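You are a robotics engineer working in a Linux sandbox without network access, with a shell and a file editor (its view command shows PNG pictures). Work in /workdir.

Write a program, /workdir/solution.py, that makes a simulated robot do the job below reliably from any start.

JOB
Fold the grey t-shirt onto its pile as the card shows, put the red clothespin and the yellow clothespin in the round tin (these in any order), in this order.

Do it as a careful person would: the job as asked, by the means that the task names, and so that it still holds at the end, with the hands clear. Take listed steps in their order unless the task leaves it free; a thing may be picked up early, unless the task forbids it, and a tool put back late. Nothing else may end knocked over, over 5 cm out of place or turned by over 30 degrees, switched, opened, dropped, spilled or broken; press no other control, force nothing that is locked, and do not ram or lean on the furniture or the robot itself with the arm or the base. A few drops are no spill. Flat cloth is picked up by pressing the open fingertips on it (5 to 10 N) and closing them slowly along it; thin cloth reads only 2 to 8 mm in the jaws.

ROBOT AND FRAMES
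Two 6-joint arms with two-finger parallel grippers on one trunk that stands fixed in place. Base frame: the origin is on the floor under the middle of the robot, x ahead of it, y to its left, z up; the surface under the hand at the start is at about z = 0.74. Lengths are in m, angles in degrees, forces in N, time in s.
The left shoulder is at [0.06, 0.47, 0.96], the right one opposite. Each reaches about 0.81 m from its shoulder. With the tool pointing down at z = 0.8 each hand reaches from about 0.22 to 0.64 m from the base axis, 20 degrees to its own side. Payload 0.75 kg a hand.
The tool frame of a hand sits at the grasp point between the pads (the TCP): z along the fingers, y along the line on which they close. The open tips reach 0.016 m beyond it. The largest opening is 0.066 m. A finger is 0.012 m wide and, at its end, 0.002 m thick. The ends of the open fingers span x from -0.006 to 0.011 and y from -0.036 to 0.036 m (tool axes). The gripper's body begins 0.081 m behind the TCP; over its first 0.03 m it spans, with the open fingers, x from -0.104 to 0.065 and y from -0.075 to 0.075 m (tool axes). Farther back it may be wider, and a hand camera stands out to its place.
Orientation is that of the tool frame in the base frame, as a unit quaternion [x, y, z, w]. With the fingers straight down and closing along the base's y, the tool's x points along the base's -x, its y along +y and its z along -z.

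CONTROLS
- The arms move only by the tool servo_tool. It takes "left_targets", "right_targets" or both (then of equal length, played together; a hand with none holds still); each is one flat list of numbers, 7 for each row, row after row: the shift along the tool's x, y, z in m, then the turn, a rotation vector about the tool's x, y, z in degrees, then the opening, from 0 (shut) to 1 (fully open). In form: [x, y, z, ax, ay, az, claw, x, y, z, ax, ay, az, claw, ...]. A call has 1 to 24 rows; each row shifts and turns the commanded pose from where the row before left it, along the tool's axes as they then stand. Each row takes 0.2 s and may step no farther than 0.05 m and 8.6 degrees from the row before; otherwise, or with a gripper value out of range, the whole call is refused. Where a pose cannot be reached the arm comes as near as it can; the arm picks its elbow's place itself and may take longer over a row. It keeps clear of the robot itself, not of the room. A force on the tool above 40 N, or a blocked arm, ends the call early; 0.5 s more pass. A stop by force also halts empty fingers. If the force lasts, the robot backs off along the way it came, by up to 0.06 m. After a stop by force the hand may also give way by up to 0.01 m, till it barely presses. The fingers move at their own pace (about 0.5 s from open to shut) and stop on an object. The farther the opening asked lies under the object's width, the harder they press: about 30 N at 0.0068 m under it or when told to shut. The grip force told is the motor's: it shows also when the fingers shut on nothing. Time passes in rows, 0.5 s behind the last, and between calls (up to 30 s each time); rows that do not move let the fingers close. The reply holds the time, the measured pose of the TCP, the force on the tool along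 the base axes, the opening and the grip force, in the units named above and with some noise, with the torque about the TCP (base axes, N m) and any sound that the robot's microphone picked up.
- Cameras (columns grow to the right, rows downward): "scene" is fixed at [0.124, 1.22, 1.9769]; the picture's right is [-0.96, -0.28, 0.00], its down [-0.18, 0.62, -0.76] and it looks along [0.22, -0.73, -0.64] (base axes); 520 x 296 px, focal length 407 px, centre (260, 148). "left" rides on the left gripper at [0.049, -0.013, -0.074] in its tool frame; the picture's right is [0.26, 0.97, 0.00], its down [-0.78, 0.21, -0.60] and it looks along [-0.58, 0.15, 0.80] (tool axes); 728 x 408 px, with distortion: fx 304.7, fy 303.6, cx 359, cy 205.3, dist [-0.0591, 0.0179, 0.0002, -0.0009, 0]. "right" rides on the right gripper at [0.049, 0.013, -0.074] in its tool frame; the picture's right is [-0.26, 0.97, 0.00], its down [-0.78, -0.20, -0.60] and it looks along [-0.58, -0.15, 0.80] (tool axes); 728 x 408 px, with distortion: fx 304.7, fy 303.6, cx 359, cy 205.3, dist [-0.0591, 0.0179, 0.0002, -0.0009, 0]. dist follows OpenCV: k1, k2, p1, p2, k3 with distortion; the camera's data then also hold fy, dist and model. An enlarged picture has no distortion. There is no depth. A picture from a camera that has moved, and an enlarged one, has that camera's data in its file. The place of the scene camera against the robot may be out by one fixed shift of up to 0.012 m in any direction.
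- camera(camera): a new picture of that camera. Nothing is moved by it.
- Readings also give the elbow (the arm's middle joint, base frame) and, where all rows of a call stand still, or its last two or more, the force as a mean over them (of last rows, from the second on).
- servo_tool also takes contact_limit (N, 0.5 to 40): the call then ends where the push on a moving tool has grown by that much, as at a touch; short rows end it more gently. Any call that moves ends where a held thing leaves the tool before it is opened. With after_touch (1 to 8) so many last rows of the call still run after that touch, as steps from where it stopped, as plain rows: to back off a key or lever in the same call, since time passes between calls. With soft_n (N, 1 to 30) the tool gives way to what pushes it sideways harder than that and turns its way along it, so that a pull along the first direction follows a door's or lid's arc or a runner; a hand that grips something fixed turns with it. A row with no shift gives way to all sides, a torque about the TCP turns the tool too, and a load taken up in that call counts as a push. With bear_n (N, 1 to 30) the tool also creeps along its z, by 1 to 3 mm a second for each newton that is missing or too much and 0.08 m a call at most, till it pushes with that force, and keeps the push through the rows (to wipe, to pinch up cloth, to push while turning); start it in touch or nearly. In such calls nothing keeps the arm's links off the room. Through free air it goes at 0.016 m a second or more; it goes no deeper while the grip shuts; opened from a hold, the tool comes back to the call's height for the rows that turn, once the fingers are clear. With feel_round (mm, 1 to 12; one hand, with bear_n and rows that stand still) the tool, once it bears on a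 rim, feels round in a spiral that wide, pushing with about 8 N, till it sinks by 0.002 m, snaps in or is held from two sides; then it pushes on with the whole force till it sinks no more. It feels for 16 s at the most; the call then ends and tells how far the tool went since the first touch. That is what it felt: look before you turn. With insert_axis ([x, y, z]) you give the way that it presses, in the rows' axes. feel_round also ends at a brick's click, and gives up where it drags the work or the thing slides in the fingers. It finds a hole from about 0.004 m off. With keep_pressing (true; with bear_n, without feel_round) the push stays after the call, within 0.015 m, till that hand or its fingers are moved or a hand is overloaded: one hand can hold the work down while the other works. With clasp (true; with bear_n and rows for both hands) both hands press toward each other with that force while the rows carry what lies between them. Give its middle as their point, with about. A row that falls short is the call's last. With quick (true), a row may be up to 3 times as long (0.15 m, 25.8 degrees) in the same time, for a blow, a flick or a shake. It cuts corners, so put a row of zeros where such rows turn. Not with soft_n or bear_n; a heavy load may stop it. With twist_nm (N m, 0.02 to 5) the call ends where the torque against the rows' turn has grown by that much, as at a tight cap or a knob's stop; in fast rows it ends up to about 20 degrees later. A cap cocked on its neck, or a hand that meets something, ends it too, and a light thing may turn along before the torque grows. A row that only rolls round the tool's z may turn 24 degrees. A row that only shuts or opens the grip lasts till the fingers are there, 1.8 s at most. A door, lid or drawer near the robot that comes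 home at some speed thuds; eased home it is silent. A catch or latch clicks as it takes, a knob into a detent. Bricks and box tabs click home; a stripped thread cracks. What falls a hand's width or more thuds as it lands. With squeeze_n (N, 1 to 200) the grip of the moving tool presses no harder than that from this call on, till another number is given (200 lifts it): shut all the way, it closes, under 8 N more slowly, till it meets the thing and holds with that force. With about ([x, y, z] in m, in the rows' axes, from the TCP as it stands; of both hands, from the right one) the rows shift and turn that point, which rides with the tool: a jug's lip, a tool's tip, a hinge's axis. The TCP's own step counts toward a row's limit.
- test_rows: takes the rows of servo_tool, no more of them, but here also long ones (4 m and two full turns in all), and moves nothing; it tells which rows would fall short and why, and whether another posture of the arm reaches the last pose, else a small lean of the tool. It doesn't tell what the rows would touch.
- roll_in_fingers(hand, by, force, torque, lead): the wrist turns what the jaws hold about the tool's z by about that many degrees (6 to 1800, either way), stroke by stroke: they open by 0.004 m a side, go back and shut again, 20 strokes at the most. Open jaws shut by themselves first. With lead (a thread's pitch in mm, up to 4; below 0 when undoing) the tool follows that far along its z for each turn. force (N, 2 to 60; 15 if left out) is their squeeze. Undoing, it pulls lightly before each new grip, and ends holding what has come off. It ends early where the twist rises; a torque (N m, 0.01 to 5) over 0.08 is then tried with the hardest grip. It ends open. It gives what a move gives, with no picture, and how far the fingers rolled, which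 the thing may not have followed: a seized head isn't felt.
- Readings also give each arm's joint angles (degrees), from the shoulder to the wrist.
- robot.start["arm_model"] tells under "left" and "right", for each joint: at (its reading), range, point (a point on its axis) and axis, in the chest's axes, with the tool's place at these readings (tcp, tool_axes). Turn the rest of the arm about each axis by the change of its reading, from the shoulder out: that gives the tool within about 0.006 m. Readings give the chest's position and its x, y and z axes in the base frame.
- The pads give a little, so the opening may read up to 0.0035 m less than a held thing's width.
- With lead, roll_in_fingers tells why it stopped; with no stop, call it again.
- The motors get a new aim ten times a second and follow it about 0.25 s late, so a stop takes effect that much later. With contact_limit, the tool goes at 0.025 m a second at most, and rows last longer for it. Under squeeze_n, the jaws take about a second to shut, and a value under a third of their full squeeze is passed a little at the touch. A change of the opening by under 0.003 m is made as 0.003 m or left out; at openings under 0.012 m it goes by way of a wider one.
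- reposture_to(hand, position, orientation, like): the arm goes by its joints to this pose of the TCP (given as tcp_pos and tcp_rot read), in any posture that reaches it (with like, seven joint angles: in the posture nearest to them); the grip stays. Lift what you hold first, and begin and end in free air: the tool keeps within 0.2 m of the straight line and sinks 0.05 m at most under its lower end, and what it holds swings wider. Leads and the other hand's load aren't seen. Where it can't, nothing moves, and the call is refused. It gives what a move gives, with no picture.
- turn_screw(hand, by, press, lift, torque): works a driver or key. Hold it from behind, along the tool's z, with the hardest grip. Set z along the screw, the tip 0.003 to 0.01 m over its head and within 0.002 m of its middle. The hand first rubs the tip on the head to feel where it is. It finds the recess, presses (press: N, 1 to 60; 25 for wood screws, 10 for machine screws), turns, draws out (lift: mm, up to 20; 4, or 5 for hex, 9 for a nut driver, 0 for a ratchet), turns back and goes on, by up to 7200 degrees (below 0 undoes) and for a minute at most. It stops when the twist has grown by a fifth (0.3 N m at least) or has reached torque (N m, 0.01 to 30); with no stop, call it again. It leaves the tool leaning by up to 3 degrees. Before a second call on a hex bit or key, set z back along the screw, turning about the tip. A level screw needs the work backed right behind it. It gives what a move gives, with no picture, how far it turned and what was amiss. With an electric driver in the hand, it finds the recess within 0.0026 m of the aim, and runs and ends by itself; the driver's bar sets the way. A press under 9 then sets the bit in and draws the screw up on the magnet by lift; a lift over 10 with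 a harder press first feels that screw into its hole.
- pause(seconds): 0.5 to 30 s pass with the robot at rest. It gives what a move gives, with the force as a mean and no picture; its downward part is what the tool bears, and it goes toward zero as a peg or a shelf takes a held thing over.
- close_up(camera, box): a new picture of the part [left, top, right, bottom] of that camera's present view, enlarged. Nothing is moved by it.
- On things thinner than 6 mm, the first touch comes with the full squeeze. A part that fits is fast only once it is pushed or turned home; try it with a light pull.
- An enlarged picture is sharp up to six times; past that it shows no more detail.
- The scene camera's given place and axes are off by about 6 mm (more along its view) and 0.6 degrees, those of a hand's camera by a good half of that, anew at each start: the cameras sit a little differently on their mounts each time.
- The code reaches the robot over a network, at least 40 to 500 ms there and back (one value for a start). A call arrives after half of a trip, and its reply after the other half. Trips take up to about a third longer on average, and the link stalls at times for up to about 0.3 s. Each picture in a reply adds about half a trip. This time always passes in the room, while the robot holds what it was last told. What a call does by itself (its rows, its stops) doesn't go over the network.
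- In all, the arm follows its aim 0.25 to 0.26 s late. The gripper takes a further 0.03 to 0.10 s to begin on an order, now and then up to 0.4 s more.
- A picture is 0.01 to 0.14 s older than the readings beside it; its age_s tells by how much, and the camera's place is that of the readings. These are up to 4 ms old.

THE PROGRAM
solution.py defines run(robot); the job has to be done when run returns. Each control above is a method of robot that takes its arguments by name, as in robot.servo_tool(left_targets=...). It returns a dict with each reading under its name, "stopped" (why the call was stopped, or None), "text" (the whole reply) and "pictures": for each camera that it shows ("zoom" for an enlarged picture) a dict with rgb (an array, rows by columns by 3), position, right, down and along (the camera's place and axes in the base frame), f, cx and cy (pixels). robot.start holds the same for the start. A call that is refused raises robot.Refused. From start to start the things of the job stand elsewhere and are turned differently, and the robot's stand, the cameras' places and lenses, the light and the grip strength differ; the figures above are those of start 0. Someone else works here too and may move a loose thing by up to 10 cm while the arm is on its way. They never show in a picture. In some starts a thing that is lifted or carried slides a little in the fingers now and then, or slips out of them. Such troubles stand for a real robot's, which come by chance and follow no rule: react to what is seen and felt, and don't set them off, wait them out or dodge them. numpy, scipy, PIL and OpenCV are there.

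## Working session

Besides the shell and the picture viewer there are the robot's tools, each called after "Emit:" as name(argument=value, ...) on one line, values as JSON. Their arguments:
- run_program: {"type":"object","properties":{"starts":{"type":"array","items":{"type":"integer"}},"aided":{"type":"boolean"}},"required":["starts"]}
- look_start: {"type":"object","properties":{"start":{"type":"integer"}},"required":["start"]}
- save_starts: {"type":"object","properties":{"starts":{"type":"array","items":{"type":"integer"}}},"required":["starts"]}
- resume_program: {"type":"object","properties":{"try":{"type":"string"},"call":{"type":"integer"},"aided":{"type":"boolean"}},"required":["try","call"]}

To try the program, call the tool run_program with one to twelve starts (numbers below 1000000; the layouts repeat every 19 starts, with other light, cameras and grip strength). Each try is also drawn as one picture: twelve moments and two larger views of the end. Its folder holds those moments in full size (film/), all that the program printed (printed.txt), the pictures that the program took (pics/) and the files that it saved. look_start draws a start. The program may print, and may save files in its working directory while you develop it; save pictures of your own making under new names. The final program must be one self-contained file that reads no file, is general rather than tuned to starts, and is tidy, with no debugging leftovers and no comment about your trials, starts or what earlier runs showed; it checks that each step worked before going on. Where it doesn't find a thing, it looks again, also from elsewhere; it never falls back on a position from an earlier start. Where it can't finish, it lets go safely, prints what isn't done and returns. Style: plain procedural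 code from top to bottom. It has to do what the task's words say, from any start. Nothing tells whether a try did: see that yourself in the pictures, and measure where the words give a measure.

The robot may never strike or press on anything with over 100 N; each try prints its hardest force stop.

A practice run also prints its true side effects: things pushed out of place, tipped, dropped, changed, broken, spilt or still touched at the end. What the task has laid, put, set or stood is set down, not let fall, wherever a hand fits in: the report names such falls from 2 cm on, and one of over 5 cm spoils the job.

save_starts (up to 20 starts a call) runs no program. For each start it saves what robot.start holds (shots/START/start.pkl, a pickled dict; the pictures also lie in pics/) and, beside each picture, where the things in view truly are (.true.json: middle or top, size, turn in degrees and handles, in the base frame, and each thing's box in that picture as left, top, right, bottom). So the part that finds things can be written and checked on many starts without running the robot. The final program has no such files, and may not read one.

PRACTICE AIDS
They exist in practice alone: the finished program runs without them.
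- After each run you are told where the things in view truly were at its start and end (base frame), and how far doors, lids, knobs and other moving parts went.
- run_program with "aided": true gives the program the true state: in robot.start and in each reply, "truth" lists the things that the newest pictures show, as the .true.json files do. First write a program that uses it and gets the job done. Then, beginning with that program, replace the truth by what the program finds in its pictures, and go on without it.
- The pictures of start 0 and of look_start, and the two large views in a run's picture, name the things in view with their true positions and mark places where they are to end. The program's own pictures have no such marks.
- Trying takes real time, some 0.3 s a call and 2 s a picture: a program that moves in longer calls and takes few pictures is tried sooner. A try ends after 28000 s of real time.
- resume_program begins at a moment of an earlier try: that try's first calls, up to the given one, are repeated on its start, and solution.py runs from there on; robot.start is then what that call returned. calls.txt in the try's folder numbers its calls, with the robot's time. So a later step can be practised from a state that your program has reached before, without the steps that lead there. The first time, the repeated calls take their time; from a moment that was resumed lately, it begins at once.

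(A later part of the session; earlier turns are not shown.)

```bash
cd /workdir; ls; ls dev src runs | head -150; wc -l src/*.py solution.py
```

```text
__pycache__
dev
old
pics
runs
shots
solution.py
src
start0
v
dev:
__pycache__
base.py
big.py
big2.py
build.sh
bx.sh
cal1.py
cal2.py
cal3.py
cal4.py
cal5.py
cal6.py
dbg.py
eff.py
eff2.py
exp1.py
exp2.py
exp3.py
fake.py
fake2.py
fk2.py
fk3.py
flow.py
fr.py
ld.py
marks.py
masks.pkl
mkres.py
mont.py
obs.pkl
ov.py
ov2.py
ov3.py
ov4.py
pinerr.py
reliefs.pkl
res.py
seq.py
sheet.py
st1.py
st2.py
st3.py
states.py
sv.py
t_fit.py
t_fit2.py
t_map.py
t_off.py
t_park.py
t_tin.py
tinv.py
tl.py
var1.py
vis.py
wipes.py
wrap.py
x_air.py
x_bare.py
x_deep.py
x_edge.py
x_stereo.py
x_top.py
xp.py
xv.sh

runs:
002_start3
003_start0
003_start15
003_start18
004_start0
004_start1
004_start11
004_start12
004_start13
004_start15
004_start16
004_start18
004_start4
004_start6
004_start8
004_start9
005_start0
005_start1
005_start10
005_start11
005_start2
005_start3
005_start4
005_start5
005_start6
005_start7
005_start8
005_start9
006_start12
006_start13
006_start14
006_start15
006_start16
006_start17
006_start18
007_start0
007_start1
007_start10
007_start11
007_start2
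007_start3
007_start4
007_start5
007_start6
007_start7
008_start2
009_start0
009_start1
009_start10
009_start11
009_start14
009_start15
009_start17
009_start18
009_start2
009_start4
009_start5
009_start8
010_start0
010_start1
010_start11
010_start14
010_start15
010_start18
010_start2
010_start3
010_start4
010_start6
010_start7
010_start8
011_start7
012_start18
013_start0
013_start1
013_start11
013_start14
013_start15
013_start18
013_start2
013_start3
013_start4
013_start6
013_start7
   360 src/a_core.py
   315 src/b_see.py
   237 src/c_things.py
   136 src/d_cloth.py
   231 src/e_shirt.py
   301 src/f_pile.py
    24 src/g_run.py
  1618 solution.py
  3222 total
```

```bash
cd /workdir; cat src/f_pile.py; cat src/g_run.py
```

```text
# ---------------------------------------------------------------- looking at the pile

PILE_TOP, PILE_PRINT = 0.041, -0.054
# Top views of the pile: how far each spot lies to the left of its middle, and toward its collars.
SIDEWAYS, ALONG = np.meshgrid(np.arange(-0.15, 0.15, CELL), np.arange(-0.16, 0.16, CELL))
LEVELS = np.arange(-0.026, 0.09, 0.002)


def on_pile(sideways, along):
    """The place so far to the left of the pile's middle and so far toward its collars."""
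    collar = S["pile"]["collar"]
    return S["pile"]["middle"] + np.multiply.outer(sideways, across(collar)) + np.multiply.outer(along, collar)


def pile_pose(lean, swing):
    """Waypoint from which the right hand's camera sees the pile clear of its fingers."""
    azimuth = bearing("right", S["pile"]["middle"])
    R = tipped(tool(heading(S["pile"]["collar"]) + 105, lean, azimuth), swing, azimuth + 90)
    sight = 0.56 * vec(-0.225, -0.103, 0.969) + vec(0.049, 0.013, -0.074)
    return at(on_pile(0, -0.028), TABLE + PILE_TOP) - R @ sight, R, 1.0


def pile_views():
    """Three enlarged pictures of the pile from different sides."""
    rise(["right"], 0.15)
    lean = next((lean for lean in range(0, 30, 2) if all(reaches("right", *pile_pose(lean, swing)[:2])
                                                         for swing in (-11, 11))), 30)
    # Over a near pile, more lean would bring the wrist right above the shoulder.
    views, more = [], 9 if span("right", S["pile"]["middle"]) > 0.39 else 5
    for pose in (pile_pose(lean, 11), pile_pose(lean + more, 0), pile_pose(lean, -11)):
        move({"right": pose}, {"rows": 2})
        picture = call("close_up", camera="right", box=[185, 0, 505, 180])["pictures"]["zoom"]
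        views.append({"hand": "right", "picture": dict(picture, fy=picture["f"], dist=[0] * 5), "other": where("left"),
                      "joints": read_joints("right", S["reply"]), "clear": np.ones(picture["rgb"].shape[:2], np.uint8)})
    return views


def measure_bare_pile():
    """Place the pile finely by its print, note by how much each view misplaces it, and keep its heights."""
    views, offsets = pile_views(), []
    for view in views:
        mark = chart(view, TABLE + PILE_TOP)["yellow"] & spot_of(on_pile(0, -0.04), 0.11)
        offsets.append(GRID[mark].mean(0) - on_pile(0, PILE_PRINT) if area(mark) > 0.004 else np.zeros(2))
    S["pile"]["middle"] = S["pile"]["middle"] + np.mean(offsets, axis=0)
    S["misplaced"] = offsets - np.mean(offsets, axis=0)
    heights, mark = relief(views)
    S["bare"], S["print"] = np.minimum(cv2.medianBlur(heights.astype(np.float32), 5), 0.002), max(area(mark), 0.006)


def seen_at_levels(view, offset):
    """A view laid onto each level over the pile: the grain that it shows, and where it shows cloth and print."""
    rgb = view["picture"]["rgb"].astype(np.float32) + 3
    grain = np.log(rgb.mean(2))
    grain = cv2.GaussianBlur(grain, (0, 0), 1.4) - cv2.GaussianBlur(grain, (0, 0), 4.5)
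    grain /= np.sqrt(cv2.GaussianBlur(grain * grain, (0, 0), 4.0) + 1e-5)
    chart(view, TABLE)
    c = tones(cv2.GaussianBlur(rgb, (0, 0), 1.0), view["wood"])
    cloth = grown(grown(((c["warm"] < -0.3) & (c["light"] < -0.25)) | c["yellow"], 0.006), -0.006)
    cloth = filled(max(blobs(cloth), key=lambda blob: (filled(blob) & c["yellow"]).sum(), default=cloth))
    image, xy = np.dstack([grain, cloth, c["yellow"]]).astype(np.float32), on_pile(SIDEWAYS, ALONG) + offset
    pixels = [pixels_of(view, np.dstack([xy, np.full(ALONG.shape, TABLE + PILE_TOP + z)]))[0] for z in LEVELS]
    return np.array([cv2.remap(image, p, None, cv2.INTER_LINEAR) for p in pixels])


def smoothest(cost):
    """For each spot the cheapest level, where steps to the neighbours cost extra (semi-global matching)."""
    total = np.zeros_like(cost)
    for axis, way in itertools.product((0, 1), (1, -1)):
        path = np.zeros_like(cost.swapaxes(0, axis)[0])
        for line, sums in zip(cost.swapaxes(0, axis)[::way], total.swapaxes(0, axis)[::way]):
            path = np.minimum(path - path.min(1, keepdims=True), 2.5)
            wide = np.pad(path, ((0, 0), (2, 2)), mode="edge")
            path = line + np.min([path, wide[:, 1:-3] + 0.15, wide[:, 3:-1] + 0.15, wide[:, :-4] + 0.4, wide[:, 4:] + 0.4], 0)
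            sums += path
    return total.argmin(2)


def relief(views):
    """Top views of the pile: the level at which the views agree, and where that shows the print."""
    grain, cloth, mark = np.moveaxis([seen_at_levels(*pair) for pair in zip(views, S["misplaced"])], -1, 0)
    match = np.mean([a * b for a, b in itertools.combinations(grain, 2)], axis=0)
    match = np.array([cv2.GaussianBlur(level, (0, 0), 2.0) for level in match])
    cost = np.where(cloth.min(0) > 0.5, -np.minimum(match, 0.8), 1.0)
    cost[0] = 0.05
    level = cv2.medianBlur(smoothest(np.moveaxis(cost, 0, -1)).astype(np.uint8), 5)
    body = filled(blobs(grown(grown(level > 0, -0.006), 0.006) | (np.hypot(SIDEWAYS, ALONG) < 0.05))[0])
    return LEVELS[level * body], np.take_along_axis(mark.mean(0), level[None].astype(int), 0)[0] > 0.5


def see_on_pile():
    """The shirt on the pile: where it lies, how high, how thick in the main, how much print shows and on what line."""
    heights, mark = relief(pile_views())
    points, line = np.dstack([SIDEWAYS, ALONG]), None
    heights = cv2.morphologyEx(heights, cv2.MORPH_OPEN, disc(0.004))
    mask = filled(blobs(grown(grown(heights > S["bare"] + 0.007, -0.004), 0.004) | (np.hypot(SIDEWAYS, ALONG) < 0.01))[0])
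    for core in blobs(grown(mark & mask, -0.008))[:1]:
        # The printed picture has no grain to match, so it is taken to lie as high as the cloth round it.
        plain = grown(core, 0.016)
        heights[plain] = np.clip(heights[plain], *np.percentile(heights[grown(plain, 0.008) & ~plain], (20, 80)))
        picture = points[grown(core, 0.012) & mark]
        lettering = points[mark & mask & (np.abs(ALONG - picture[:, 1].mean() + 0.06) < 0.018)]
        if len(lettering) > 120:
            tip = picture[picture[:, 1] > np.percentile(picture[:, 1], 90)].mean(0)
            foot = np.percentile(lettering[:, 0], (2, 98)).mean(), lettering[:, 1].mean()
            line = np.poly1d(np.polyfit((tip[1], foot[1]), (tip[0], foot[0]), 1))
    return {"mask": mask, "heights": cv2.morphologyEx(heights, cv2.MORPH_OPEN, disc(0.008)) * mask,
            "level": np.median(heights[(np.abs(SIDEWAYS) < 0.08) & (np.abs(ALONG) < 0.09)]),
            "print": area(mark & mask) / S["print"], "front": line is not None, "line": line or np.poly1d(0)}


def past_rim(look, spot, outward):
    """How far the shirt reaches past a stretch of the pile's rim: where it is short, and where it is long."""
    points = np.dstack([SIDEWAYS, ALONG]) - spot
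    within = look["mask"] & (np.abs(points @ across(outward)) < 0.04)
    reach = np.where(within, points @ outward, -1).max(axis=abs(outward[0]))
    return np.percentile(reach[reach > -1], (30, 90)) if within.any() else vec(-0.05, -0.05)


def past_end(look, end):
    """How far the shirt reaches past the pile's collar end (1) or its other end (-1), in the mean."""
    return np.mean([past_rim(look, (sideways, 0.121 * end), (0, end)) for sideways in (0.045, -0.045)])


# ---------------------------------------------------------------- onto the pile

# Stretches of the pile's rim: the middle of each, and the way out.
RIM = [((0.104 * side, along), (side, 0)) for side in (1, -1) for along in (0.05, -0.055)] \
    + [((sideways, -0.126), (0, -1)) for sideways in (0.045, -0.045)]
# Heights over the pile and forces at the start and the end of a stroke.
GENTLE, FIRM = ((0.011, 1.0),) * 2, ((0.006, 2.5),) * 2


def over_pile(sideways, along, above):
    return {"right": held_at("right", on_pile(sideways, along), PILE_TOP + above), "step": 0.03}


def put_on_pile(shirt, box):
    """Pinch the folded shirt through all its layers, turn it over as it hangs and draw it onto the pile.

    The pinch is so far from the fold that this end rolls over as a flap, which keeps the rest from pleating.
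    """
    if "bare" not in S:
        measure_bare_pile()
    up, fold = box["up"], end_of(shirt["mask"], box, -1)
    points = GRID[shirt["mask"]] - fold
    middle = np.percentile(points[np.abs(points @ up - 0.05) < 0.025] @ across(up), (1, 99)).mean()
    # The side that was folded first curls more, so it gets the smaller share; the shirt then hangs a little askew.
    grip = fold + (middle + 0.005) * across(up) + 0.05 * up
    if not pinch({"right": (grip, heading(up), 0)}, width=1.0, floor=0.003, thickness=0.0055):
        return False
    S["folds"], hang = 0, box["length"] - 0.06
    if not move({"right": held_at("right", grip + 0.3 * hang * up, 0.7 * hang), "step": 0.035},
                {"right": held_at("right", grip + 0.4 * hang * up, hang + 0.1), "step": 0.035}):
        return False
    S["closing"]["right"] += wrap(heading(-S["pile"]["collar"]) - heading(up))
    far_edge = box["length"] / 2 - 0.018
    if not move(over_pile(0.014, far_edge + 0.025, hang + 0.05), {"rows": 3}) or not holds("right"):
        return False
    # This curve keeps the hanging part taut.
    move(*[over_pile(sideways, far_edge + beyond - back * hang, above * hang) for sideways, beyond, back, above
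           in ((0.014, 0.025, 0.0, 1.0), (0.01, 0.02, 0.2, 0.89), (0.002, 0.011, 0.55, 0.67), (-0.006, 0.0, 0.78, 0.43))])
    let_go("right")
    return True


def take_off_pile(look):
    """Lift the shirt clear of the pile, to fold it anew."""
    spot = on_pile(*np.clip(np.dstack([SIDEWAYS, ALONG])[look["mask"]].mean(0), -0.06, 0.06))
    if not pinch({"right": (spot, heading(S["pile"]["collar"]), 90)}, width=0.85, floor=PILE_TOP + 0.003):
        return False
    del S["bare"]
    move({"right": held_at("right", spot, 0.5), "step": 0.035})
    return True


def stroke(start, shift, touch):
    """Draw the shut fingertips over the shirt on the pile, and look at it again."""
    ends = on_pile(*start), on_pile(*(start + shift))
    R = pinch_axes("right", max(ends, key=lambda xy: span("right", xy)), heading(ends[1] - ends[0]), 30)
    if R is not None and all(clears_stand(tips_at(xy, PILE_TOP, R)[0], R) for xy in ends) \
            and move(*[{"right": tips_at(ends[0], PILE_TOP + z, R, 0.0)} for z in (0.13, 0.08, 0.065)]):
        first, last = [tips_at(xy, PILE_TOP + above, R)[0] for xy, (above, _) in zip(ends, touch)]
        first, last = [p + np.clip(lag("right"), -0.012, 0.012) + pressing("right", p, R, force)
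                       for p, (_, force) in zip((first, last), touch)]
        move({"right": (first, None, None), "rows": 3}, {"right": (last, None, None), "step": 0.015},
             {"rows": 1}, {"right": (last + 0.07 * UP, None, None), "rows": 2})
    return see_on_pile()


def pull_aside(look, along, more, side=None):
    """A stroke that takes the print's line so much beyond the pile's middle, or to a given side."""
    off = look["line"](along)
    side = side or (1 if off < 0 else -1)
    return vec(off + 0.045 * side, along), vec(side * min(max(-off * side, 0) + more, 0.05), 0), GENTLE


def highest(look, part=True):
    """Where the shirt, or a part of it, stands up most, and by how much."""
    heights = look["heights"] * part
    top = np.argmax(cv2.blur(heights, (7, 7)))
    return vec(SIDEWAYS.flat[top], ALONG.flat[top]), heights.max() - look["level"]


def sweep(look, peak, farthest):
    """A stroke that skims the shirt toward a corner and lays down what stands up there."""
    outward = unit(np.where(peak > 0, 1, -1) * vec(1, abs(peak[1]) > 0.015 or abs(peak[0]) < 0.05))
    line = peak - np.arange(0.012, 0.06, CELL)[:, None] * outward
    cells = np.round((line - (SIDEWAYS[0, 0], ALONG[0, 0])) / CELL).astype(int)
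    heights = np.maximum(look["heights"][cells[:, 1], cells[:, 0]], look["level"] + 0.004)
    foot = line[np.argmin(heights)] - 0.008 * outward
    travel = np.min((vec(0.1, 0.115) - foot * np.sign(outward)) / np.maximum(np.abs(outward), 1e-3))
    return foot, min(travel, length(peak - foot) + farthest) * outward, ((heights.min() - 0.004, 0.0),) * 2


def unroll(look):
    """Sweep back the flap that hides the lettering, and then any corner that stays folded over it."""
    for n in range(4):
        ends = [past_rim(look, *stretch)[0] for stretch in RIM[-2:]]
        side = RIM[-2 + np.argmin(ends)][0][0]
        peak, rise = highest(look, (SIDEWAYS * np.sign(side) > 0.025) & (ALONG < -0.02))
        if n < 2 and not look["front"]:
            look = stroke(vec(0, -0.051 - min(np.mean(ends), 0)), vec(0, -0.09), ((look["level"] - 0.003, 0.0),) * 2)
        elif look["print"] < 0.8 and rise > 0.012:
            look = stroke(*sweep(look, peak, 0.08))
    return look


def faults(look):
    """What isn't neat: {name: (size against what the card lets pass, the stroke that mends it or None)}."""
    peak, rise = highest(look)
    mend = sweep(look, peak, 0.012)
    if abs(peak[0]) < (0.06 if peak[1] > 0 else 0.03) and peak[1] > -0.075:
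        mend = pull_aside(look, min(peak[1], 0.08), 0.012)
    found = {"bump": (rise / 0.019, mend), "print": ((1 - look["print"]) / 0.17, None)}
    off = (past_end(look, 1) - past_end(look, -1)) / 2
    way = -np.sign(off)
    found["along"] = abs(off) / 0.016, (vec(0, off + 0.065 * way), vec(0, way * min(abs(off) + 0.008, 0.035)), FIRM)
    for along in (0.08, -0.07):
        off = abs(look["line"](along))
        found["aside", along] = off / 0.016, pull_aside(look, along, 0.4 * off)
    for spot, outward in RIM:
        short, long = past_rim(look, spot, outward)
        spot, outward = vec(*spot), vec(*outward)
        found[("short", *spot)] = -short / 0.02, (spot + (short - 0.03) * outward, min(-short, 0.035) * outward, FIRM)
        found[("long", *spot)] = long / 0.02, None
    return found


def smooth_on_pile(look):
    """Unroll the shirt's near end, spread it to both sides, then mend what is left. Gives the last look."""
    look = unroll(look)
    for along, more in ((0.08, 0.02), (-0.07, 0.018), (0.015, 0.012)):
        if look["front"]:
            mend = pull_aside(look, along, more)
            look = stroke(*mend)
            look = stroke(*pull_aside(look, along, 0.8 * more, -np.sign(mend[1][0])))
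    tried = []
    for _ in range(6):
        left = {name: fault for name, fault in faults(look).items() if fault[1] and tried.count(name) < 2}
        name = max(left, key=lambda name: left[name][0])
        if left[name][0] < 0.72:
            break
        tried.append(name)
        look = stroke(*left[name][1])
    return look


def worst_fault(look):
    return max(size for size, _ in faults(look).values()) if look["front"] else np.inf


def fold_shirt():
    """Spread the shirt, fold it as the card shows and put it on its pile. Each step goes by what is seen."""
    S["face up"], S["folds"], S["spreadings"] = False, 0, 0
    for steps_left in range(16, 0, -1):
        put_down()
        shirt = see_shirt(*HANDS, thick=S["folds"] == 3)
        if shirt is None:
            look = see_on_pile() if "bare" in S else None
            if look is None or area(look["mask"]) < 0.005 or not take_off_pile(look):
                return False
            continue
        box, fit = box_of(shirt["mask"]), fit_pattern(shirt, range(70, 115, 2), S["spot"][0] + 0.08)
        S["face up"] |= shows_print(shirt)
        folds = 0 if shows_print(shirt) else S["folds"]
        if folds == 3 and 0.21 < box["length"] < 0.28 and box["width"] < 0.245 and box["full"] > 0.82:
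            look = see_on_pile() if put_on_pile(shirt, box) else None
            if look is not None and area(look["mask"]) > 0.02:
                look = smooth_on_pile(look)
                if worst_fault(look) < 1.25 or steps_left < 7 or not take_off_pile(look):
                    return worst_fault(look) < 1.1
        elif folds >= 2 and 0.42 < box["length"] < 0.5 and 0.17 < box["width"] < 0.235 and box["full"] > 0.88:
            fold_hem(shirt, box)
        elif folds >= 1 and near_fold(shirt, fit) is not None:
            fold_far_side(shirt, fit)
        elif lies_open(shirt, fit):
            turn_over(shirt, fit)
        else:
            S["folds"] = 0
            open_out(shirt)
    return False
# ---------------------------------------------------------------- the job

def run(robot):
    begin(robot)
    missing = survey()
    if missing:
        print("Nothing done; not found:", ", ".join(missing))
        return
    clear_work_area()
    if not fold_shirt():
        print("The shirt is not folded onto its pile.")
    put_down()
    S["heap"] = S["pile"]["mask"]
    bring("tin", S["tin home"])
    onto = 0.004
    for pin in PINS:
        if put_in_tin(pin, onto):
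            del S["things"][pin]
            onto += 0.011
        else:
            print("The", pin, "clothespin is not in the tin.")
    if not bring("tin", S["tin home"], near_enough=0.035):
        print("The tin is not back in its place.")
    rise(HANDS, 0.2)
```

```bash
cd /workdir; cat src/e_shirt.py; cat src/d_cloth.py
```

```text
# ---------------------------------------------------------------- spreading the shirt

# The folded shirt's width at the hem and at the collar: the hem is to lie hidden under the rest.
FOLDED_WIDTH = vec(0.19, 0.208)
# Where the shirt is pinched, in the pattern: a fold uses up a little cloth.
FOLD_LINE = np.array([(0.122, 0.424), (0.102, 0.018)])
SHOULDER_SPOT, NECK_SPOT = vec(0.185, 0.395), vec(0.095, 0.442)
HEM_EDGE = [(0.05, 0.0), HEM_CORNER, (HEM_CORNER[0], 0.14)]
STRETCH = 0.022
# With the pinched edge at this heading, the collar's band falls open as the shirt hangs.
HANGING_EDGE = -41
# The collar's heading and the left hand's place in the pattern, by the corner that lies farthest.
DIAGONALS = {"hem": (132, (0.14, 0.39)), "other sleeve": (48, (-0.155, 0.385)), "own sleeve": (-39, (-0.12, 0.085))}
# Places and heights by which the left hand drags the hanging shirt out.
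DRAG = [((0.38, -0.08), 0.63), ((0.38, -0.08), 0.54), ((0.38, -0.02), 0.47), ((0.39, 0.19), 0.42), ((0.4, 0.31), 0.3)]


def take_from_heap(shirt):
    """Draw the heap's leftmost lobe, a sleeve, out of it; the left hand takes it by the shoulder."""
    grip = just_inside(shirt["mask"], outermost(shirt["mask"], 85))
    hand = "left" if span("left", grip[0]) < 0.67 else "right"
    goal = vec(0.375, 0.1 if hand == "right" else min(grip[0][1] + 0.19, S["left"] - 0.08))
    if not pinch({hand: grip}):
        return False
    move({hand: held_at(hand, goal + 0.02 * unit(grip[0] - goal), 0.05)}, {hand: held_at(hand, goal, 0.015)})
    let_go(hand)
    shirt = see_shirt(*HANDS)
    if shirt is None:
        return False
    points = outline(shirt["mask"])
    tip = points[np.argmin(np.linalg.norm(points - goal - 0.03 * unit(goal - grip[0]), axis=1))]
    points = points[np.abs(np.linalg.norm(points - tip, axis=1) - 0.095) < 0.003]
    if len(points) == 0 or not pinch({"left": just_inside(shirt["mask"], points[np.argmax(points[:, 0])], 0.016, 20)}):
        return False
    S["closing"]["left"] += wrap(HANGING_EDGE - S["closing"]["left"], 180)
    return True


def take_corner(shirt, first):
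    """The left hand takes the outermost corner in a direction, or the next one to the left that it reaches."""
    for direction in range(first, first + 90, 15):
        grip = just_inside(shirt["mask"], outermost(shirt["mask"], direction))
        if span("left", grip[0]) < 0.68:
            return pinch({"left": grip})
    return take_from_heap(shirt)


def take_tail():
    """Hang the shirt from the left hand and drag it out; the right hand takes the end that trails.

    Gives the length of cloth between the hands, or None.
    """
    for lower in (0.0, 0.1):
        way = [{"left": held_at("left", xy, above - lower), "step": 0.04} for xy, above in DRAG]
        way[0].update(right=posture("right", ASIDE), step=0.046)
        way[-1].update(right=posture("right", OVERVIEW))
        shirt = move(way[0], {"rows": 3}, *way[1:]) and see_shirt("right")
        if not shirt or not holds("left"):
            return None
        tail = outermost(shirt["mask"], -105)
        if span("right", tail) < 0.66:
            break
    if not pinch({"right": just_inside(shirt["mask"], tail)}):
        return None
    return min(length(fingertips(*where("left")) - at(tail, TABLE)) + 0.01, 0.52)


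def far_corner(shirt, tip):
    """Which corner of the shirt lies farthest after a lay by a diagonal, and the match that tells it."""
    fits = {}
    for corner, (collar, held) in DIAGONALS.items():
        fit = fit_pattern(shirt, range(collar - 12, collar + 13, 3), tip[0] - 0.15)
        fits[corner] = dict(fit, gap=fit["gap"] + 0.05 * length(in_pattern(fit, tips_of("left")) - held))
    corner = min(fits, key=lambda corner: fits[corner]["gap"])
    return corner if fits[corner]["gap"] < 0.015 else None, fits[corner]


def shoulder_grip(shirt, fit, by_neck):
    """A pinch on the far shoulder: by the neck, or else as far out toward the sleeve as the left hand reaches."""
    side = vec(np.sign(fit["up"][1]), 1)
    fit = fit_part(shirt, fit, side * TOP_EDGE)
    spots = on_pattern(fit, side * np.linspace(NECK_SPOT if by_neck else SHOULDER_SPOT, NECK_SPOT, 8))
    return spots[np.argmin(np.maximum(span("left", spots), 0.685))], heading(fit["up"]) + 90, 90


def open_out(shirt):
    """From a heap, lay the shirt out with its collar to the left.

    Hung by a shoulder it trails the opposite hem corner. Laid by these two it shows the other hem
    corner or the other sleeve. Laid by a shoulder and the hem corner below it, it lies open.
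    Every third time it is begun from another corner, so that a tangle isn't made over and over.
    """
    S["spreadings"] += 1
    heap = area(shirt["mask"]) < 0.055
    if not (take_from_heap(shirt) if heap else take_corner(shirt, 15 if S["spreadings"] % 3 != 1 else 105)):
        return
    for n in range(3):
        width = take_tail()
        if width is None or not lay(width, (0.24, 0.31), S["spot"][1] - 0.04 * (heap and n == 0)):
            return
        let_go("right")
        shirt = see_shirt("right")
        if shirt is None or not holds("left"):
            return
        tip = outermost(shirt["mask"], 0)
        corner, fit = far_corner(shirt, tip)
        S["face up"] = corner != "hem" and shows_print(shirt)
        if corner == "hem":
            grips = {"right": just_inside(shirt["mask"], tip)}
        else:
            let_go("left")
            shirt = see_shirt(*HANDS) or shirt
            grips = {"left": just_inside(shirt["mask"], outermost(shirt["mask"], 15))}
        if corner == "own sleeve":
            grips["left"] = shoulder_grip(shirt, fit, by_neck=False)
        if corner == "other sleeve":
            # The loose hem corner must stay out of the pinch and off the line between the hands.
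            # Where much of the print shows, it lies underneath.
            grips = {"left": shoulder_grip(shirt, fit, by_neck=area(shirt["print"]) > 0.002),
                     "right": just_inside(shirt["mask"], outermost(shirt["mask"], -110))}
        if not pinch(grips):
            return
        if "right" in grips:
            lay_by_side(hands_apart(), S["spot"][1], shake=corner == "hem")
            return


def shows_print(shirt):
    return area(shirt["print"]) > 0.0001


def lay_by_side(width, middle, shake=False):
    """Lay the shirt, held at a shoulder and at the hem, with its collar to the left. This turns it over."""
    turn_with_cloth()
    laid = lay(width + STRETCH, (0.27, 0.385), middle, shake)
    if laid:
        S["face up"] = not S["face up"]
        let_go(*HANDS)
    return laid


# ---------------------------------------------------------------- folding

def in_pattern(fit, points):
    return (np.asarray(points) - fit["hem"]) @ np.array([-across(fit["up"]), fit["up"]]).T


def lies_open(shirt, fit):
    """Whether the far side of the shirt lies spread, from the collar to the hem."""
    parts = max(fit_part(shirt, fit, part)["gap"] for part in (TOP_EDGE, HEM_EDGE))
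    return fit["edge"] > 0.5 and fit["gap"] < (0.02 if parts < 0.008 else 0.014)


def turn_over(shirt, fit):
    """Lift the shirt by its far fold line and lay it on its other face, with that side folded in."""
    grips = {}
    for hand, edge, point in zip(HANDS, (TOP_EDGE, HEM_EDGE), FOLD_LINE):
        part = fit_part(shirt, fit, edge)
        grips[hand] = np.minimum(on_pattern(part, point), (1, S["left"] - 0.015)), heading(part["up"]) + 90, 10
    middle = max(S["spot"][1], 0.038) if S["face up"] else S["spot"][1]
    if pinch(grips):
        laid = lay_by_side(min(length(FOLD_LINE[0] - FOLD_LINE[1]), hands_apart() + 0.015), middle)
        S["folds"] = int(laid and not S["face up"])


def near_fold(shirt, fit):
    """Where the near fold runs in the pattern, at hem and collar; None if it isn't straight and in its place."""
    sideways, along = in_pattern(fit, outline(shirt["mask"])).T
    edge = (sideways < 0) & (along > 0.04) & (along < min(0.41, S["left"] - fit["hem"][1] - 0.025))
    if edge.sum() < 100 or fit["gap"] > 0.008:
        return None
    line = np.polyfit(along[edge], sideways[edge], 1)
    ends = np.polyval(line, (0.0, 0.45))
    crooked = np.percentile(np.abs(np.polyval(line, along[edge]) - sideways[edge]), 95)
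    return ends if crooked < 0.015 and np.all(np.abs(ends + FOLDED_WIDTH / 2) < (0.028, 0.022)) else None


def fold_far_side(shirt, fit):
    """Take the far sleeve and hem corner and fold them in."""
    # The crease forms a little inside the line that the hands swing about.
    crease = 0.75 * FOLDED_WIDTH + 0.5 * near_fold(shirt, fit) + 0.012
    line = on_pattern(fit, np.c_[crease, (0.0, 0.45)])
    up = unit(line[1] - line[0])
    inward = across(up)
    grips = {"left": (on_pattern(fit_part(shirt, fit, TOP_EDGE), (0.255, 0.36)), heading(up) - 90, 20),
             "right": (on_pattern(fit_part(shirt, fit, HEM_EDGE), (0.157, 0.018)), heading(inward), 10)}
    if not pinch(grips, width=0.45):
        return
    arms = {h: (line[0] - grips[h][0]) @ inward for h in HANDS}
    way = []
    for angle in range(45, 181, 45):
        c, s = toward(angle)
        way.append({h: tips_at(grips[h][0] + arms[h] * (1 - c) * inward, 0.02 + 0.85 * s * arms[h],
                               spin(2, mirror_turn(h, heading(up)) * angle / 180) @ S["axes"][h]) for h in HANDS})
    way[-1]["left"] = way[-1]["left"][0] + at(-0.01 * inward, 0.04), *way[-1]["left"][1:]
    S["folds"] = 2 if move(*[dict(w, step=0.03) for w in way]) and holds(*HANDS) else 0


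def box_of(mask):
    """Middle, the way to the left end, length and width of the rectangle round a mask, and how well it is filled."""
    middle, size, angle = cv2.minAreaRect(outline(mask).astype(np.float32))
    turn = wrap(angle - 90, 90) + 90
    up = toward(turn)
    return {"middle": np.array(middle, float), "up": up, "length": np.ptp(outline(mask) @ up),
            "width": np.ptp(outline(mask) @ across(up)), "full": area(mask) / (size[0] * size[1])}


def end_of(mask, box, way):
    """The middle of the left (1) or right (-1) end of a folded shirt."""
    line = box["middle"] + way * np.arange(0, 0.3, CELL)[:, None] * box["up"]
    return line[value_at(mask, line)][-1]


def fold_hem(shirt, box):
    """Lift the hem by its corners, which draws the collar within reach, and lay it up to the collar."""
    up, far, hem = box["up"], -across(box["up"]), end_of(shirt["mask"], box, -1)
    points = GRID[shirt["mask"]] - hem
    edges = np.percentile(points[np.abs(points @ up - 0.04) < 0.015] @ far, (1, 99))
    inset = np.clip((edges[1] - edges[0] - 0.156) / 2, 0.011, 0.018)
    near = hem + (edges[0] + inset) * far + 0.016 * up
    grips = {"left": (near + np.clip(span("left", near) - 0.685, 0, 0.03) * up, heading(up) - 32, 30),
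             "right": (hem + (edges[1] - inset) * far + 0.015 * up, heading(up), 0)}
    if not pinch(grips):
        return
    top = min(-0.17 - grips["left"][0][1], 0)
    goal = top + 0.235
    way = []
    for along, above, lean in ((top, 0.1, 30), (top, 0.26, 29), (0.55 * top + 0.45 * goal, 0.17, 28),
                               (0.2 * top + 0.8 * goal, 0.09, 26), (goal, 0.028, 24)):
        way.append({h: held_at(h, grips[h][0] + along * up, above, lean * (h == "left"), -60) for h in HANDS})
    S["folds"] = 3 if move(*[dict(w, step=0.035) for w in way]) and holds(*HANDS) else 0
# ---------------------------------------------------------------- handling cloth

JOINT_STIFFNESS = vec(150, 150, 150, 50, 50, 50)


def pinch_axes(hand, xy, closing, slack):
    """Tool axes for a pinch: the closing line level and near a heading, the tool as upright as can be."""
    choices = []
    outward = xy + 0.008 * toward(bearing(hand, xy))
    for off, flip in itertools.product(sorted(range(-90, 91, 10), key=abs), (0, 180)):
        if choices and abs(off) > slack:
            break
        turn = closing + off + flip
        for lean in sorted(range(-27, 40, 3), key=abs):
            R = tool(turn, lean, turn - 90)
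            p = tips_at(outward, 0.0, R)[0]
            if reaches(hand, p, R) and clears_stand(tips_at(xy, -0.01, R)[0], R):
                choices.append((abs(lean) + 30 * abs(off) / max(slack, 1) + 0.12 * abs(joints_for(hand, p, R)[5]), R))
                break
    return min(choices, key=lambda choice: choice[0])[1] if choices else None


def pressing(hand, p, R, force):
    """The change of aim that makes the soft arm press its fingertips straight down."""
    q, step = joints_for(hand, p, R), 0.01
    slope = np.array([fingertips(*pose_of(hand, q + e)) - fingertips(p, R) for e in step * np.eye(6)]) / np.radians(step)
    give = slope.T @ (slope[:, 2] / JOINT_STIFFNESS)
    return -give / give[2] * np.clip(force * give[2], 0.001 * force, 0.004 * force)


def holds(*hands):
    return all(0.0012 < opening(h) < 0.02 for h in hands)


def try_pinch(grips, width, force, floor):
    axes = {h: pinch_axes(h, *grip) for h, grip in grips.items()}
    if any(R is None for R in axes.values()):
        return

    def level(above):
        return {h: tips_at(grips[h][0], floor + above, axes[h], width) for h in grips}

    way = [level(0.11)] if max(height(h) for h in grips) > floor + 0.07 else []
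    if not move(*way, level(0.04), level(0.022)):
        return
    press = {}
    for h in grips:
        p = level(0.0)[h][0]
        press[h] = p + np.clip(lag(h), -0.012, 0.012) + pressing(h, p, axes[h], force)
        S["closing"][h], S["axes"][h] = heading(axes[h][:2, 1]), axes[h]
    lift = dict({h: (level(0.03)[h][0], None, 0.0) for h in grips}, rows=2)
    if not move(dict({h: (press[h] + 0.002 * UP, None, None) for h in grips}, rows=3), {"rows": 1},
                dict({h: (press[h], None, 0.1) for h in grips}, rows=5), {h: (None, None, 0.0) for h in grips}, lift):
        move({h: (None, None, 0.0) for h in grips}, lift)


def pinch(grips, width=0.6, floor=0.0, thickness=0.0):
    """Press open fingertips on the cloth at {hand: (place, closing heading, slack)}, shut them slowly, lift a little."""
    for more, force in ((0.0, 6.0), (0.15, 8.0)):
        try_pinch(grips, min(width + more, 1.0), force, floor)
        grips = {h: grip for h, grip in grips.items() if not holds(h) or opening(h) < thickness}
        if not grips:
            return True
    return False


def held_at(hand, xy, above, lean=0.0, azimuth=0.0, turn=0.0):
    return tips_at(xy, above, tool(S["closing"][hand] + turn, lean, azimuth))


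def mirror_turn(hand, axis):
    """How far a pinch turns when its cloth is folded over a line with this heading."""
    return 2 * wrap(axis - S["closing"][hand] + 90, 180)


def tips_of(hand):
    return fingertips(*where(hand))[:2]


def let_go(*hands):
    """Open the fingers and take them up out of the cloth."""
    out = {h: S["aim"][h][0] - 0.035 * S["aim"][h][1][:, 2] for h in hands}
    move(dict({h: (S["aim"][h][0] + 0.002 * UP, None, 0.4) for h in hands}, rows=2),
         dict({h: (out[h], None, None) for h in hands}, rows=2), {h: (out[h] + 0.09 * UP, None, None) for h in hands})


def put_down():
    """Lay whatever the hands still hold onto the middle of the table, and let go."""
    hands = [h for h in HANDS if holds(h)]
    if hands and max(height(h) for h in hands) > 0.08:
        if len(hands) == 1:
            rise([other(hands[0])], 0.15)
            move({other(hands[0]): posture(other(hands[0]), ASIDE)})
        move(*[{h: held_at(h, (x, 0.12 * SIDE[h] * (len(hands) - 1)), above) for h in hands}
               for x, above in ((0.45, 0.5), (0.58, 0.35), (0.33, 0.02))])
    let_go(*[h for h in HANDS if opening(h) < 0.02 or height(h) < 0.08])


def just_inside(mask, point, inset=0.022, slack=90):
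    """A pinch a little way in from a point of the outline."""
    inward = unit(GRID[mask & spot_of(point, 0.05)].mean(0) - point)
    return point + inset * inward, heading(inward) + 90, slack


def outermost(mask, direction):
    points = outline(mask)
    return points[np.argmax(points @ toward(direction))]


def hands_apart():
    return length(tips_of("left") - tips_of("right"))


def lay(width, depths, middle, shake=False):
    """Hang the shirt taut between both hands and draw it over the table toward the robot, which spreads it.

    It hangs down between the two depths; the middle between the hands is at the given y.
    To shake the collar out, the left hand is first held far lower than the right one.
    """
    end = S["spot"][0]

    def line(x, above, tilt=0.0):
        level, upright = width / 2 * toward(tilt)
        return {h: held_at(h, (x, middle + SIDE[h] * level), above - SIDE[h] * upright) for h in HANDS}

    knee = end + 1.35 * depths[0]
    lift = [line(0.45, 0.49, 42), {"rows": 3}] if shake else []
    lift += [line(max(knee + 0.02, end + 1.1 * depths[1]), depths[1] + 0.03), {"rows": 2}]
    draw = [line(knee, depths[0]), line(end + 0.04, 0.045), dict(line(end, 0.015), rows=2)]
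    return all(move(*way) and holds(*HANDS) for way in (lift, draw))


def turn_with_cloth():
    """The hands are to turn as the line between them turns across the table."""
    for hand in HANDS:
        S["closing"][hand] += wrap(90 - heading(tips_of("left") - tips_of("right")))
```

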